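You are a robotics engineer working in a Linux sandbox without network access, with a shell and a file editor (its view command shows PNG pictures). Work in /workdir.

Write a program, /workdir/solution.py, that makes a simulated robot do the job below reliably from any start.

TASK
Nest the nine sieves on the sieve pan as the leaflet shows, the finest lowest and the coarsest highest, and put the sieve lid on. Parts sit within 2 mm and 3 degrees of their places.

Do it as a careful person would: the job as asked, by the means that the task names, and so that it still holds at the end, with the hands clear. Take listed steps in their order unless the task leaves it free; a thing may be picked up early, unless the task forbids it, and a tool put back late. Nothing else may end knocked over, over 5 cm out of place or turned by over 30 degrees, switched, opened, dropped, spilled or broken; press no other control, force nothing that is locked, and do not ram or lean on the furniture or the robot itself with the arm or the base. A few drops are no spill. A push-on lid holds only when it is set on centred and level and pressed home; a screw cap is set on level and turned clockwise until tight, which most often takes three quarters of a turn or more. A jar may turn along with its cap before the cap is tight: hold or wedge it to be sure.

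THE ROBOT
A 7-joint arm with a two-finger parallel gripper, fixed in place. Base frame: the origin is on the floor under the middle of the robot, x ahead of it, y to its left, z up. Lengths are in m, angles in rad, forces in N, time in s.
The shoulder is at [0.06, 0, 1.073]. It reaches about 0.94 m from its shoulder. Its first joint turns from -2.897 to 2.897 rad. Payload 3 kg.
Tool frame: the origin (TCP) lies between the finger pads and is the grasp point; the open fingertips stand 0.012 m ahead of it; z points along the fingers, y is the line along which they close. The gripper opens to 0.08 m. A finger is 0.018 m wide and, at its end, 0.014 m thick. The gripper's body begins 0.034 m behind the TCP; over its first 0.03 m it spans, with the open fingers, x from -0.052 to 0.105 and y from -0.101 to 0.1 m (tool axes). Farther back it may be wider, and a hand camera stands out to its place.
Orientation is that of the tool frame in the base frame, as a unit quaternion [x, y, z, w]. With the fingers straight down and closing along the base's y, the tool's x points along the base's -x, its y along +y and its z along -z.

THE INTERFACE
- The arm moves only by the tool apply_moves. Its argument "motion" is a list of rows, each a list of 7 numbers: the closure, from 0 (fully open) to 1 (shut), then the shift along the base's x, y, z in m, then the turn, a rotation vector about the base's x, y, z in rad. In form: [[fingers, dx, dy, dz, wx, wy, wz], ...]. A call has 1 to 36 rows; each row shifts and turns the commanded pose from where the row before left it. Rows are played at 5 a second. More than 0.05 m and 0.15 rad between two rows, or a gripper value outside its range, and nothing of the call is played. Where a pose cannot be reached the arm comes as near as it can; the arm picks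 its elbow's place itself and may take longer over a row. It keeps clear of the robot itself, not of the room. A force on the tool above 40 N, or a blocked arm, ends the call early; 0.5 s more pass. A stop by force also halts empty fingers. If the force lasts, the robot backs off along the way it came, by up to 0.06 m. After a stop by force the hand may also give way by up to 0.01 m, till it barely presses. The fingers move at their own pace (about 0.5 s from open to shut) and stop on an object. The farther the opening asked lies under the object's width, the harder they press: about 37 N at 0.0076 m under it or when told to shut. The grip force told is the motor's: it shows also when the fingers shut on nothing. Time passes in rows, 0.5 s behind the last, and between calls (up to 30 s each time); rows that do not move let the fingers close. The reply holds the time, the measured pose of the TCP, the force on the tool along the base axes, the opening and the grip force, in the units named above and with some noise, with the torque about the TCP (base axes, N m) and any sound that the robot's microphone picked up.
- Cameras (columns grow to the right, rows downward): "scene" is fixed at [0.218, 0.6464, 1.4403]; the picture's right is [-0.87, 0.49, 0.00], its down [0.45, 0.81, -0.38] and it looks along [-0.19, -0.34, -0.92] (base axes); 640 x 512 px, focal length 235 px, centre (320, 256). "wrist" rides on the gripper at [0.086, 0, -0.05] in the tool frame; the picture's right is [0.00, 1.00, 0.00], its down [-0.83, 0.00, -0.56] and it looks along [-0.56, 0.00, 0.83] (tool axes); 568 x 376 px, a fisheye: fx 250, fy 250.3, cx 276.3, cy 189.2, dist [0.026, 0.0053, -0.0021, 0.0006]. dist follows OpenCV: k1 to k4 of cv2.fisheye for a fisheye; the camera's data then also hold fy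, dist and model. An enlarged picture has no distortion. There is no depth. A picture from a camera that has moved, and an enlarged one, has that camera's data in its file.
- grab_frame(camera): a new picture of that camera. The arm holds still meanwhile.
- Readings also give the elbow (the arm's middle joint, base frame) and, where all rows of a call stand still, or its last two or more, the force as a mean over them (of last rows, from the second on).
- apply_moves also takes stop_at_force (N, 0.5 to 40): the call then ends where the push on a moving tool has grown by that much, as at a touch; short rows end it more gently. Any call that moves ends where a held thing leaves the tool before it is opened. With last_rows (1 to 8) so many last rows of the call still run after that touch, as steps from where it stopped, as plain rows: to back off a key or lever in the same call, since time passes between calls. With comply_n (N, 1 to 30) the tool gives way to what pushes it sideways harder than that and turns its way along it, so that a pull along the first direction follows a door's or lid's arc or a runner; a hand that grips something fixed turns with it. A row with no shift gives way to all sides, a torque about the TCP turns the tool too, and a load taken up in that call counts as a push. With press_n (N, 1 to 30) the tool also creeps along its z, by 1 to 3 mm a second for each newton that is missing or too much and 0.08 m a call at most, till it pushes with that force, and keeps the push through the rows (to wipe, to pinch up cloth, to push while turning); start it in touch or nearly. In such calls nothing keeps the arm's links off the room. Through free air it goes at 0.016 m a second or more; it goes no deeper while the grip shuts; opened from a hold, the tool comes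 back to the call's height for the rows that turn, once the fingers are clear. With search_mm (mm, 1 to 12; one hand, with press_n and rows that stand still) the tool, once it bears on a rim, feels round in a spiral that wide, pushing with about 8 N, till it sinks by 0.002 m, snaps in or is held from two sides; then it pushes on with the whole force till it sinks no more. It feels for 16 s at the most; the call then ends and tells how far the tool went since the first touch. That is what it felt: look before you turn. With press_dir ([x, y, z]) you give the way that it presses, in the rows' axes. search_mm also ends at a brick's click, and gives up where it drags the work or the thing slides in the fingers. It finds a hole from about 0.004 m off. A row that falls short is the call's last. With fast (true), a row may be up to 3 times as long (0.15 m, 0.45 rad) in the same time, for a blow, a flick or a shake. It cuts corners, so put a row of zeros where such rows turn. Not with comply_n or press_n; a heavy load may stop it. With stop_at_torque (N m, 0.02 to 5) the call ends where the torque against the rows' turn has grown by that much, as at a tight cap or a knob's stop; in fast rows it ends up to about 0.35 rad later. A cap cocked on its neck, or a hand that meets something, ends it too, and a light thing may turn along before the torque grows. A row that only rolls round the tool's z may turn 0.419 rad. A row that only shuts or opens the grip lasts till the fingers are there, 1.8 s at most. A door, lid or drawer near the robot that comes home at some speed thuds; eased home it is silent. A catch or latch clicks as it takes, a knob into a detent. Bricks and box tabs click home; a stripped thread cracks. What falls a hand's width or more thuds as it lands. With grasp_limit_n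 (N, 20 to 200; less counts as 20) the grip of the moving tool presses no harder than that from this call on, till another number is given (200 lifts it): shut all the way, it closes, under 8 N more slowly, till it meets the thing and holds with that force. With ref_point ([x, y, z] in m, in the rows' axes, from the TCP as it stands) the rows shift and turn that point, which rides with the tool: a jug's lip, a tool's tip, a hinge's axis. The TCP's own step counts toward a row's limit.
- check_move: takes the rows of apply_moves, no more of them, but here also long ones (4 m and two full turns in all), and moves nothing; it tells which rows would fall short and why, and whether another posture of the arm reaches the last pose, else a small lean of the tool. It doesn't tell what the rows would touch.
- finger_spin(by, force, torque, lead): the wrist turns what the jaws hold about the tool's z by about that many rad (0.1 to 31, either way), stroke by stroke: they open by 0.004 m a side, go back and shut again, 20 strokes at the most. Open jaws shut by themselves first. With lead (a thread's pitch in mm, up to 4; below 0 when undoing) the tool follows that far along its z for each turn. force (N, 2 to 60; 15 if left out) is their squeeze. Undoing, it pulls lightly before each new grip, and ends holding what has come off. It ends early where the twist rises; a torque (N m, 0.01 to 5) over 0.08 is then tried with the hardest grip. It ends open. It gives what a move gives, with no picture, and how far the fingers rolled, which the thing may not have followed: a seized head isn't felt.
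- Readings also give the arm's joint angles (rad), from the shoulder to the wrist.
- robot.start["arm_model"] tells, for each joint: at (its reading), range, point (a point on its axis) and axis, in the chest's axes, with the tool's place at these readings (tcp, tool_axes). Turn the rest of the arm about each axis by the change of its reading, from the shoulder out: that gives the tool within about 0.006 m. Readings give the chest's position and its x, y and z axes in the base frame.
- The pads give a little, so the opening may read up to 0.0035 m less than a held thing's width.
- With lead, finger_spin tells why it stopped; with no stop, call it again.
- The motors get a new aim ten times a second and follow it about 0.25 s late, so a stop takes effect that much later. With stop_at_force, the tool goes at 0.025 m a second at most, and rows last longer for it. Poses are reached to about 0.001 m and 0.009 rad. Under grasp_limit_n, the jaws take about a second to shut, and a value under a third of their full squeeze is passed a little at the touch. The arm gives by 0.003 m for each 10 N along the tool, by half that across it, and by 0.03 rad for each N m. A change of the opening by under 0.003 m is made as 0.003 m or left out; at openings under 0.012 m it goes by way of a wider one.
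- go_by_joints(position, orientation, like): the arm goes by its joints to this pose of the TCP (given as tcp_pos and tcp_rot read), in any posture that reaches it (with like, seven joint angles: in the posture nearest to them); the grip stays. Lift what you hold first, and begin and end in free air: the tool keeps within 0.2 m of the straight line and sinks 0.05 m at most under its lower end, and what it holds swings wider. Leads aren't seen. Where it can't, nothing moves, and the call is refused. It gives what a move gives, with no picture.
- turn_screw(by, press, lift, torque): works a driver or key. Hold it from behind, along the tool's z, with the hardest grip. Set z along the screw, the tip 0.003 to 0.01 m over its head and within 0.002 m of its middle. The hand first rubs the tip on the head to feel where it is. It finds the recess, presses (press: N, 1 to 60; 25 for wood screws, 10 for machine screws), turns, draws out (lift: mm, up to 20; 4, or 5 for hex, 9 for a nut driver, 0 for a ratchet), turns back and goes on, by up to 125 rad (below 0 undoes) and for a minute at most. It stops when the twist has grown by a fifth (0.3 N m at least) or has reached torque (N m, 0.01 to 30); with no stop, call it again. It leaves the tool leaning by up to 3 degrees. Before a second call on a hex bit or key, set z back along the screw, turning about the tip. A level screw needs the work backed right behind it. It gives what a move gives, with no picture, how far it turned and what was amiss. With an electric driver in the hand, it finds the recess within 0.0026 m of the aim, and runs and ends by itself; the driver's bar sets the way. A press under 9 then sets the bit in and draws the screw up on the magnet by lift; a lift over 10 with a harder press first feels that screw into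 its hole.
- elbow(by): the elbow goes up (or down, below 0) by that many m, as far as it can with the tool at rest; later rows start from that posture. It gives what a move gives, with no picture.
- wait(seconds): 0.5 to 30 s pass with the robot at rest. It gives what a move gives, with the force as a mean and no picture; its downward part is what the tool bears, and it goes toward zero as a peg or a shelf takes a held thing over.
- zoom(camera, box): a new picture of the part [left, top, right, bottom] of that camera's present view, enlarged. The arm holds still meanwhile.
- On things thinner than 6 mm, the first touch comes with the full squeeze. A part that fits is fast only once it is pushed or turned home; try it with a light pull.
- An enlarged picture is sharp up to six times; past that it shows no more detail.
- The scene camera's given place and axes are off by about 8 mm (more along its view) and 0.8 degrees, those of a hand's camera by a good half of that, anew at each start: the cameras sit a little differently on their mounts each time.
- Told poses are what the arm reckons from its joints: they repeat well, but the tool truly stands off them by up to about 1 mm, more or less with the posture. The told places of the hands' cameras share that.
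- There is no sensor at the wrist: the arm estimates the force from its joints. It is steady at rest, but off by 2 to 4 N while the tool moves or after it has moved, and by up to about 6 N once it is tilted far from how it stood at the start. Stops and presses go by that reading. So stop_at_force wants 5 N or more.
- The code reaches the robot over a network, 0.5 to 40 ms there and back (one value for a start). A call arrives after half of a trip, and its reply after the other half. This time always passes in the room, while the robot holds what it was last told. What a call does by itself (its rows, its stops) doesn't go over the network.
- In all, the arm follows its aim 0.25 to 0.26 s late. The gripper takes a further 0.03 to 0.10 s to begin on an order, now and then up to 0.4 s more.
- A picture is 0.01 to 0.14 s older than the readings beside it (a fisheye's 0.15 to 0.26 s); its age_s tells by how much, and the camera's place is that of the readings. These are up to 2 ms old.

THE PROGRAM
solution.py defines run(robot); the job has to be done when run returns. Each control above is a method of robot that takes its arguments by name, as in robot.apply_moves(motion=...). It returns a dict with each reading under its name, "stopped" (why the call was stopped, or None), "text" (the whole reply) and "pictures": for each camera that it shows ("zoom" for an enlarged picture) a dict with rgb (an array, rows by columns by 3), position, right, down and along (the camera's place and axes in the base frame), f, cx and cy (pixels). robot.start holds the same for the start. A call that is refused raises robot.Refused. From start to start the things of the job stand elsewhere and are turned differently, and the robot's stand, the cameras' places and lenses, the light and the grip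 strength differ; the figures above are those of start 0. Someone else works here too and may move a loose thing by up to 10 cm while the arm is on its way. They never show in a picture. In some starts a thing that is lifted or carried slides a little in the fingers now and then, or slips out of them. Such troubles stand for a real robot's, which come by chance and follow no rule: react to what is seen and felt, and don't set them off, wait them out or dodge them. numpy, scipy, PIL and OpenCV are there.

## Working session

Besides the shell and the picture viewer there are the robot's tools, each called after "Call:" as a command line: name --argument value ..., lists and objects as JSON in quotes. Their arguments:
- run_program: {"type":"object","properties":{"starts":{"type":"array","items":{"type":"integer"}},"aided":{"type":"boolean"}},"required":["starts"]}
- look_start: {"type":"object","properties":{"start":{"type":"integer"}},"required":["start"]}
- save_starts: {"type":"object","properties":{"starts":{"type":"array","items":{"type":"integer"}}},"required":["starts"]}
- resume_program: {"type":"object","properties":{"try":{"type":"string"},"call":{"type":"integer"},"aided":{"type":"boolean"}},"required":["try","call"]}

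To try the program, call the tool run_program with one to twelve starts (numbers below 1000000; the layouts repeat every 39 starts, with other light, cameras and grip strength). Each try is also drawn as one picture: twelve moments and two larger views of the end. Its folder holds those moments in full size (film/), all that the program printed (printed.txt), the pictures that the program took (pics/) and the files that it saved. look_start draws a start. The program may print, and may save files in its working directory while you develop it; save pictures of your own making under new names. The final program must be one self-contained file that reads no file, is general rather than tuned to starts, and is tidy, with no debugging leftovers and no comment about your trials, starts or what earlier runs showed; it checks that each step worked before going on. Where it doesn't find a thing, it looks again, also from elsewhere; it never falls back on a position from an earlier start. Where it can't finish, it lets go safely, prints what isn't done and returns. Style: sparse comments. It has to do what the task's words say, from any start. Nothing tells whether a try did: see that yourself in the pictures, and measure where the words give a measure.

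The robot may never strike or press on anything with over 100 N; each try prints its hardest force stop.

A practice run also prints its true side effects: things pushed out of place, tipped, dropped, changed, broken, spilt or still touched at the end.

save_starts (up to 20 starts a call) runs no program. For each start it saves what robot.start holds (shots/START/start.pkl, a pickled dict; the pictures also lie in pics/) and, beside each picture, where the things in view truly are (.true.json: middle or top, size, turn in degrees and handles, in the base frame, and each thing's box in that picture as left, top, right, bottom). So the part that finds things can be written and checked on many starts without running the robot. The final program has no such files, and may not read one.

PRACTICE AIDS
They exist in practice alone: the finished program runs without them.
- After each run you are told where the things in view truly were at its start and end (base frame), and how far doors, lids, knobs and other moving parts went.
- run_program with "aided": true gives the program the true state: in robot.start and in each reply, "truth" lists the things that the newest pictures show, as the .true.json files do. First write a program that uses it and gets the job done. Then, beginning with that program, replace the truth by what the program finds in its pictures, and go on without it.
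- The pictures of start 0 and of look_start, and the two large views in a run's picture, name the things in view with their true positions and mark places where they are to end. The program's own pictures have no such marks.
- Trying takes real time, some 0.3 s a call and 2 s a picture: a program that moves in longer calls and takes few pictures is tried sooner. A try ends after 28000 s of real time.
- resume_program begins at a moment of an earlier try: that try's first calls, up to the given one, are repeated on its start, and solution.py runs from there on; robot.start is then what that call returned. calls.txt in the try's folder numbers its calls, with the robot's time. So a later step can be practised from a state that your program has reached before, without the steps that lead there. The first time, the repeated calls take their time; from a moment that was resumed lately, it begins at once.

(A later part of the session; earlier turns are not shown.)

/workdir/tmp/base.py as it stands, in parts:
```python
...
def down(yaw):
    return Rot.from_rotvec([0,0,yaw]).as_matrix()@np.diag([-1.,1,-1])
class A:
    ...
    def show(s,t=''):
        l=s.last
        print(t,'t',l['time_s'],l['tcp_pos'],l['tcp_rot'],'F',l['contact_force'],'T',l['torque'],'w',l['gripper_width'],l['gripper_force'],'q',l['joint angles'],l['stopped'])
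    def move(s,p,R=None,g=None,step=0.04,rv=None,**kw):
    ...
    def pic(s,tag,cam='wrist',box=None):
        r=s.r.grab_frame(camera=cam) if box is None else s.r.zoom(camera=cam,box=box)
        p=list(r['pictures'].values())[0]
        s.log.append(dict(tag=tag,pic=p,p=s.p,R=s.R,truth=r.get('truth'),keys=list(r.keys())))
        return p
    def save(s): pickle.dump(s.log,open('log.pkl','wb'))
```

View /workdir/tmp/a.jpg

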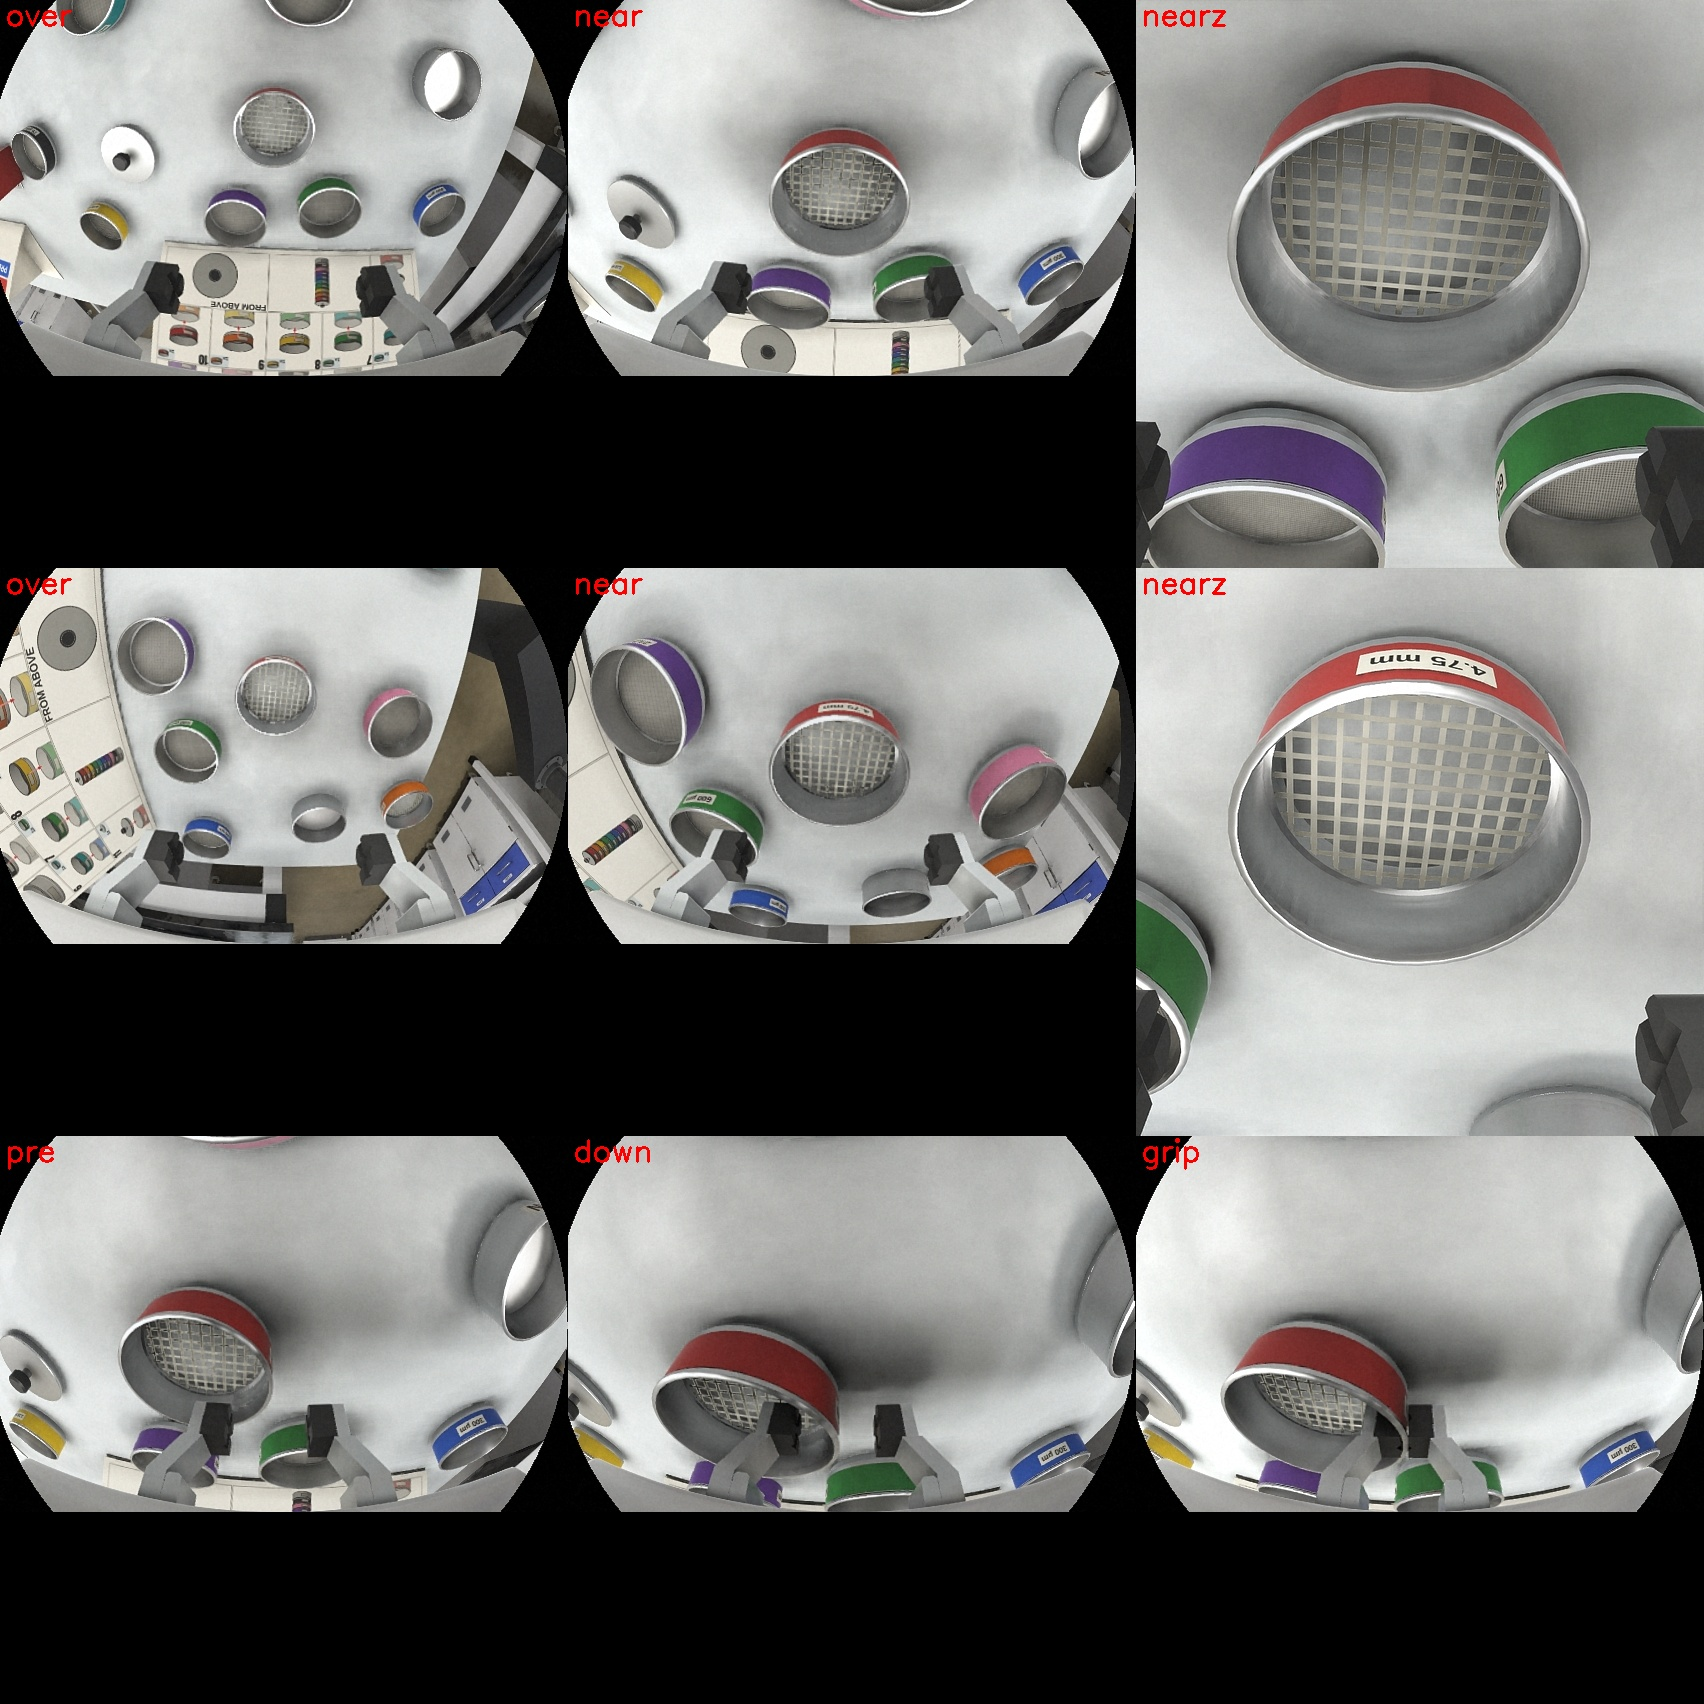

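View /workdir/tmp/b.jpg

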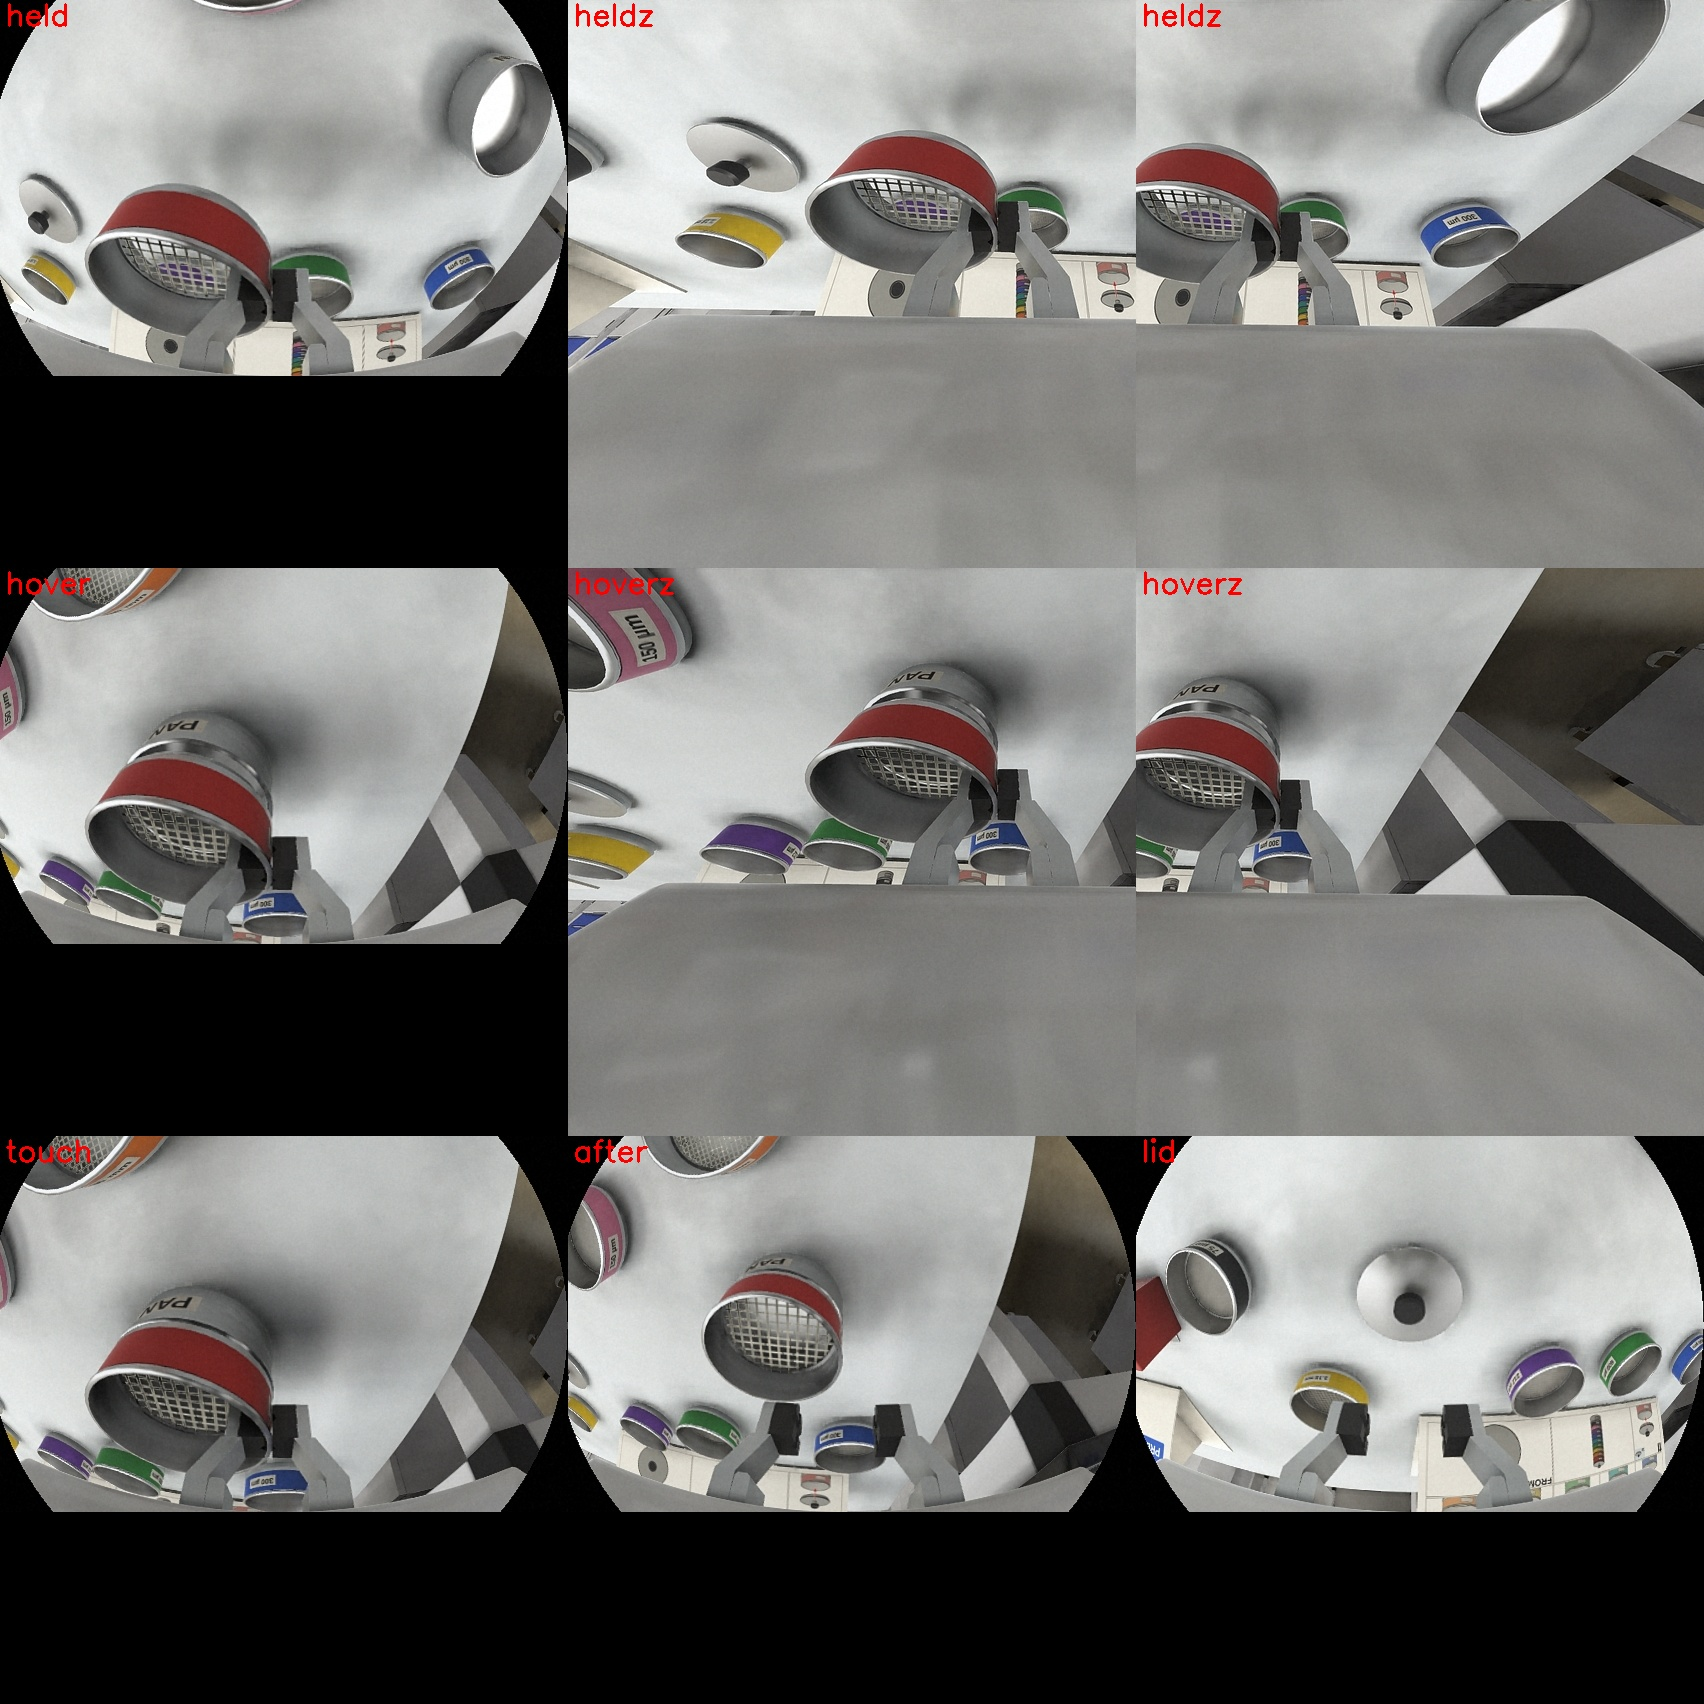

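```bash
cd /workdir; cat tmp/base.py > solution.py; cat >> solution.py <<'E'
def proj(p,X):
    d=np.array(X)-p['position']; x,y,z=d@p['right'],d@p['down'],d@p['along']
    r=np.hypot(x,y); t=np.arctan2(r,z); k=p['dist']; td=t*(1+k[0]*t**2+k[1]*t**4+k[2]*t**6+k[3]*t**8)
    return p['cx']+p['f']*td*x/r,p['cy']+p['fy']*td*y/r
def run(robot):
    a=A(robot)
    T={t['name']:t for t in robot.start['truth']}
    for name,az in (('red sieve',1.35),('sieve lid',0.3),('sieve pan',1.9)):
        c=np.array(T[name]['centre'])
        if name=='sieve pan': az=2.6
        R=Rot.from_rotvec([0,0,az]).as_matrix()@Rot.from_rotvec([0,-0.7,0]).as_matrix()@down(0)
        u=np.array([np.cos(az),np.sin(az),0])
        g=c-u*0.03; g[2]=0.803
        a.move([a.p[0],a.p[1],0.92]); a.move([g[0],g[1],0.92],R); a.move(g,R,step=0.02); a.show(name)
        p=a.pic(name)
        x,y=proj(p,c); a.pic(name,box=[int(x-100),int(y-100),int(x+100),int(y+100)])
        for sg in (-1,1):
            x,y=proj(p,c+sg*R[:,1]*0.035); a.pic(name,box=[int(x-45),int(y-45),int(x+45),int(y+45)])
    a.save()
E
```

```text
(no output)
```

Call:
run_program --starts '[3]' --aided true

```text
start 3: the program ran to its end; ended at 19 s after 21 calls; force stops 0; side effects: none; picture: runs/006_start3/film.png
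truly, at the start (base frame, m): sieve pan middle [0.146, 0.593, 0.755], turned -32.0 degrees; black sieve middle [0.598, 0.266, 0.756], turned 111.0 degrees; pink sieve middle [0.211, 0.424, 0.756], turned 18.0 degrees; purple sieve middle [0.451, 0.561, 0.756], turned 37.0 degrees; blue sieve middle [0.234, 0.755, 0.756], turned -12.0 degrees; teal sieve middle [0.356, 0.261, 0.756], turned -35.0 degrees; green sieve middle [0.353, 0.63, 0.756], turned 50.0 degrees; yellow sieve middle [0.628, 0.427, 0.756], turned 145.0 degrees; orange sieve middle [0.073, 0.477, 0.756], turned 148.0 degrees; red sieve middle [0.329, 0.506, 0.756], turned 40.0 degrees; sieve lid middle [0.488, 0.401, 0.754], turned -56.0 degrees
truly, at the end (base frame, m): sieve pan middle [0.146, 0.593, 0.755], turned -32.0 degrees; black sieve middle [0.598, 0.266, 0.756], turned 111.0 degrees; pink sieve middle [0.211, 0.424, 0.756], turned 18.0 degrees; purple sieve middle [0.451, 0.561, 0.756], turned 37.0 degrees; blue sieve middle [0.234, 0.755, 0.756], turned -12.0 degrees; teal sieve middle [0.356, 0.261, 0.756], turned -35.0 degrees; green sieve middle [0.353, 0.63, 0.756], turned 50.0 degrees; yellow sieve middle [0.628, 0.427, 0.756], turned 145.0 degrees; orange sieve middle [0.073, 0.477, 0.756], turned 148.0 degrees; red sieve middle [0.329, 0.506, 0.756], turned 40.0 degrees; sieve lid middle [0.488, 0.401, 0.754], turned -56.0 degrees; sieve leaflet middle [0.514, 0.738, 0.873], turned -47.0 degrees
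red sieve t 5.5 [0.3234, 0.4777, 0.8039] [-0.586, 0.735, 0.214, 0.266] F [0.5, -1.6, 1.1] T [0.05, -0.04, 0.27] w 0.08 0.0 q [0.407, 0.696, 0.588, 2.496, 0.005, -0.569, -0.585] None
sieve lid t 10.9 [0.4591, 0.393, 0.8032] [-0.141, 0.929, 0.051, 0.339] F [-0.1, 1.5, 0.7] T [-0.16, -0.22, 0.26] w 0.08 0.0 q [1.14, 0.665, -0.101, 2.325, 0.862, -0.548, -0.119] None
sieve pan t 18.4 [0.172, 0.5777, 0.803] [0.905, -0.254, -0.33, -0.091] F [1.2, -0.4, 1.2] T [-0.23, 0.09, 0.06] w 0.08 0.0 q [0.028, 1.389, 1.159, 2.07, -0.979, 0.588, -0.958] None
```

```bash
cd /workdir; cat > tmp/mt.py <<'E'
import pickle,numpy as np,cv2,sys
def mont(L,idx,name,n=3,flip=False):
    ims=[]
    for i in idx:
        im=np.zeros((568,568,3),np.uint8); a=L[i]['pic']['rgb'][:568,:568,::-1]
        if flip: a=a[::-1,::-1]
        im[:a.shape[0],:a.shape[1]]=a
        cv2.putText(im,'%d %s'%(i,L[i]['tag']),(5,25),0,0.8,(0,0,255),2); ims.append(im)
    while len(ims)%n: ims.append(ims[0]*0)
    cv2.imwrite(name,np.vstack([np.hstack(ims[i:i+n]) for i in range(0,len(ims),n)]))
E
python3 -c "
from tmp.mt import *
L=pickle.load(open('runs/006_start3/log.pkl','rb'))
mont(L,[1,2,3,5,6,7,9,10,11],'tmp/a.jpg',3,True)
for l in L: print(l['pic']['f'],l['pic']['position'])"
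```

```text
250.0 [0.3032 0.382  0.7879]
633.3 [0.3032 0.3819 0.7879]
1449.7 [0.3032 0.3819 0.7879]
1424.1 [0.3031 0.382  0.7879]
250.0 [0.3665 0.3641 0.7866]
636.1 [0.3665 0.3641 0.7866]
1436.8 [0.3665 0.364  0.7866]
1445.9 [0.3665 0.364  0.7867]
250.0 [0.258  0.5266 0.7868]
633.6 [0.258  0.5266 0.7869]
1449.7 [0.2581 0.5266 0.7869]
1433.1 [0.2581 0.5265 0.787 ]
```

View /workdir/tmp/a.jpg

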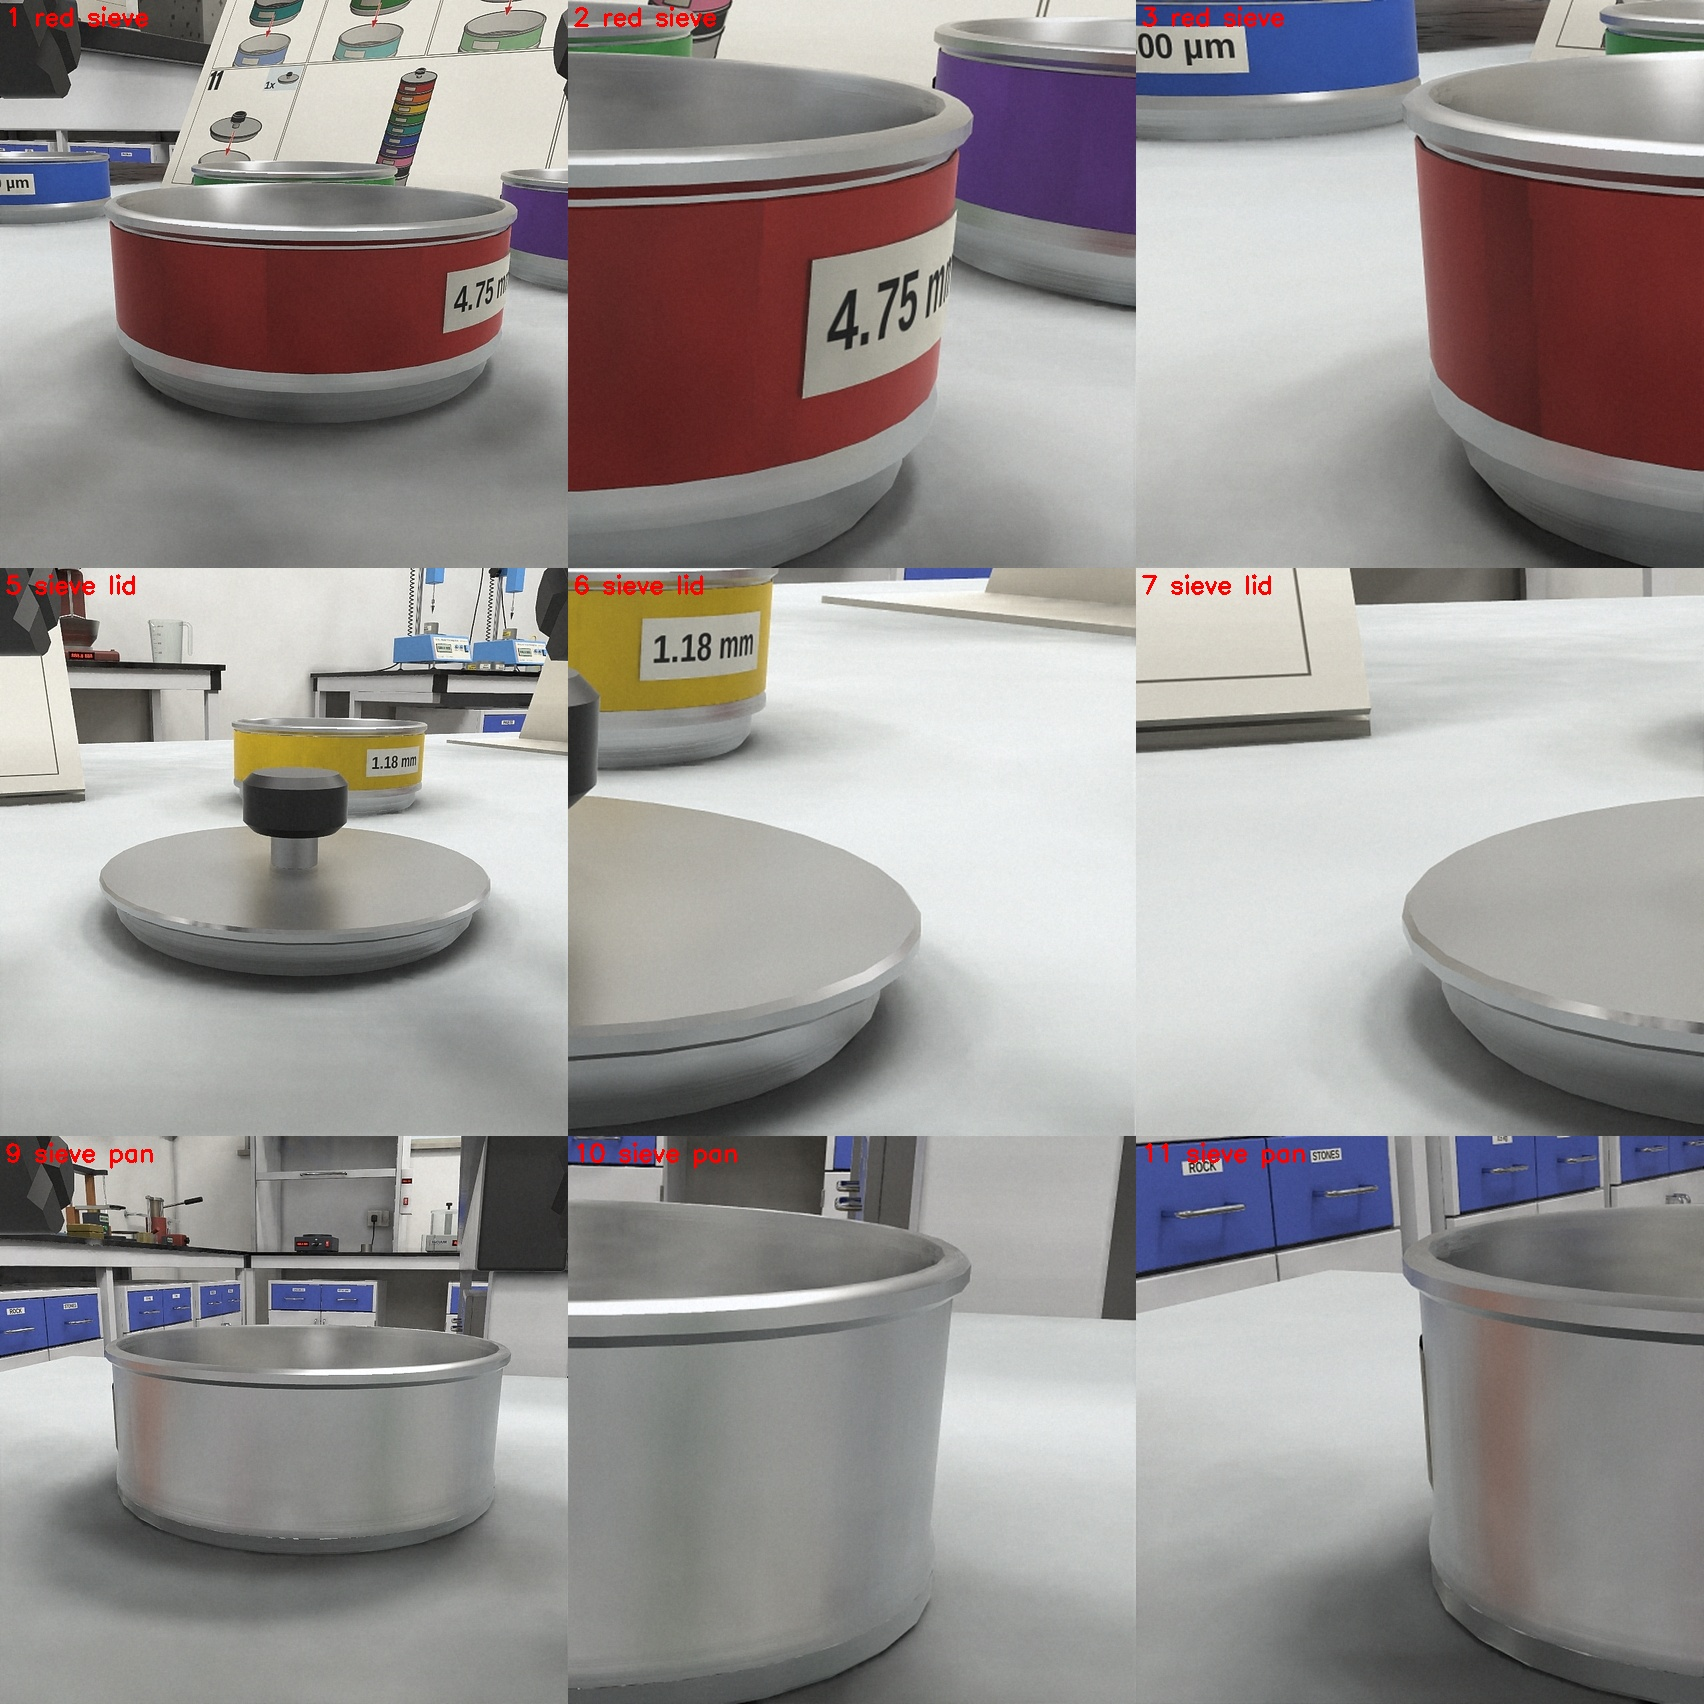

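```bash
cd /workdir; cat > tmp/prof.py <<'E'
import pickle,numpy as np,cv2
L=pickle.load(open('runs/006_start3/log.pkl','rb'))
def proj(p,X):
    d=X-p['position']; x,y,z=d@p['right'],d@p['down'],d@p['along']
    return (p['cx']+p['f']*x/z).astype('f4'),(p['cy']+p['f']*y/z).astype('f4')
out=[]
for idx,c,rs in (((2,3),(0.329,0.506),(0.030,0.046)),((6,7),(0.488,0.401),(0.030,0.046)),((10,11),(0.146,0.593),(0.030,0.046))):
  for i in idx:
    p=L[i]['pic']; c=np.array(c)
    r,z=np.meshgrid(np.arange(rs[0],rs[1],0.00005),np.arange(0.040,-0.004,-0.00005))
    v=p['position'][:2]-c; D=np.linalg.norm(v); a0=np.arctan2(v[1],v[0])
    best=None
    for sg in (1,-1):
        a=a0+sg*np.arccos(r/D)
        X=np.stack([c[0]+r*np.cos(a),c[1]+r*np.sin(a),0.74+z],-1)
        u,w=proj(p,X)
        s=((u>0)&(u<568)).mean()
        if best is None or s>best[0]: best=(s,u,w)
    im=cv2.remap(p['rgb'][:,:,::-1].copy(),best[1],best[2],cv2.INTER_CUBIC)
    for k in range(30,46):
        x=int((k*0.001-rs[0])/0.00005); 
        for j in range(-4,40):
            y=int((0.040-j*0.001)/0.00005)
            cv2.circle(im,(x,y),2 if k%5==0 and j%5==0 else 0,(0,255,0),-1)
    out.append(im)
cv2.imwrite('tmp/a.png',np.hstack(out))
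E
python3 tmp/prof.py
```

```text
(no output)
```

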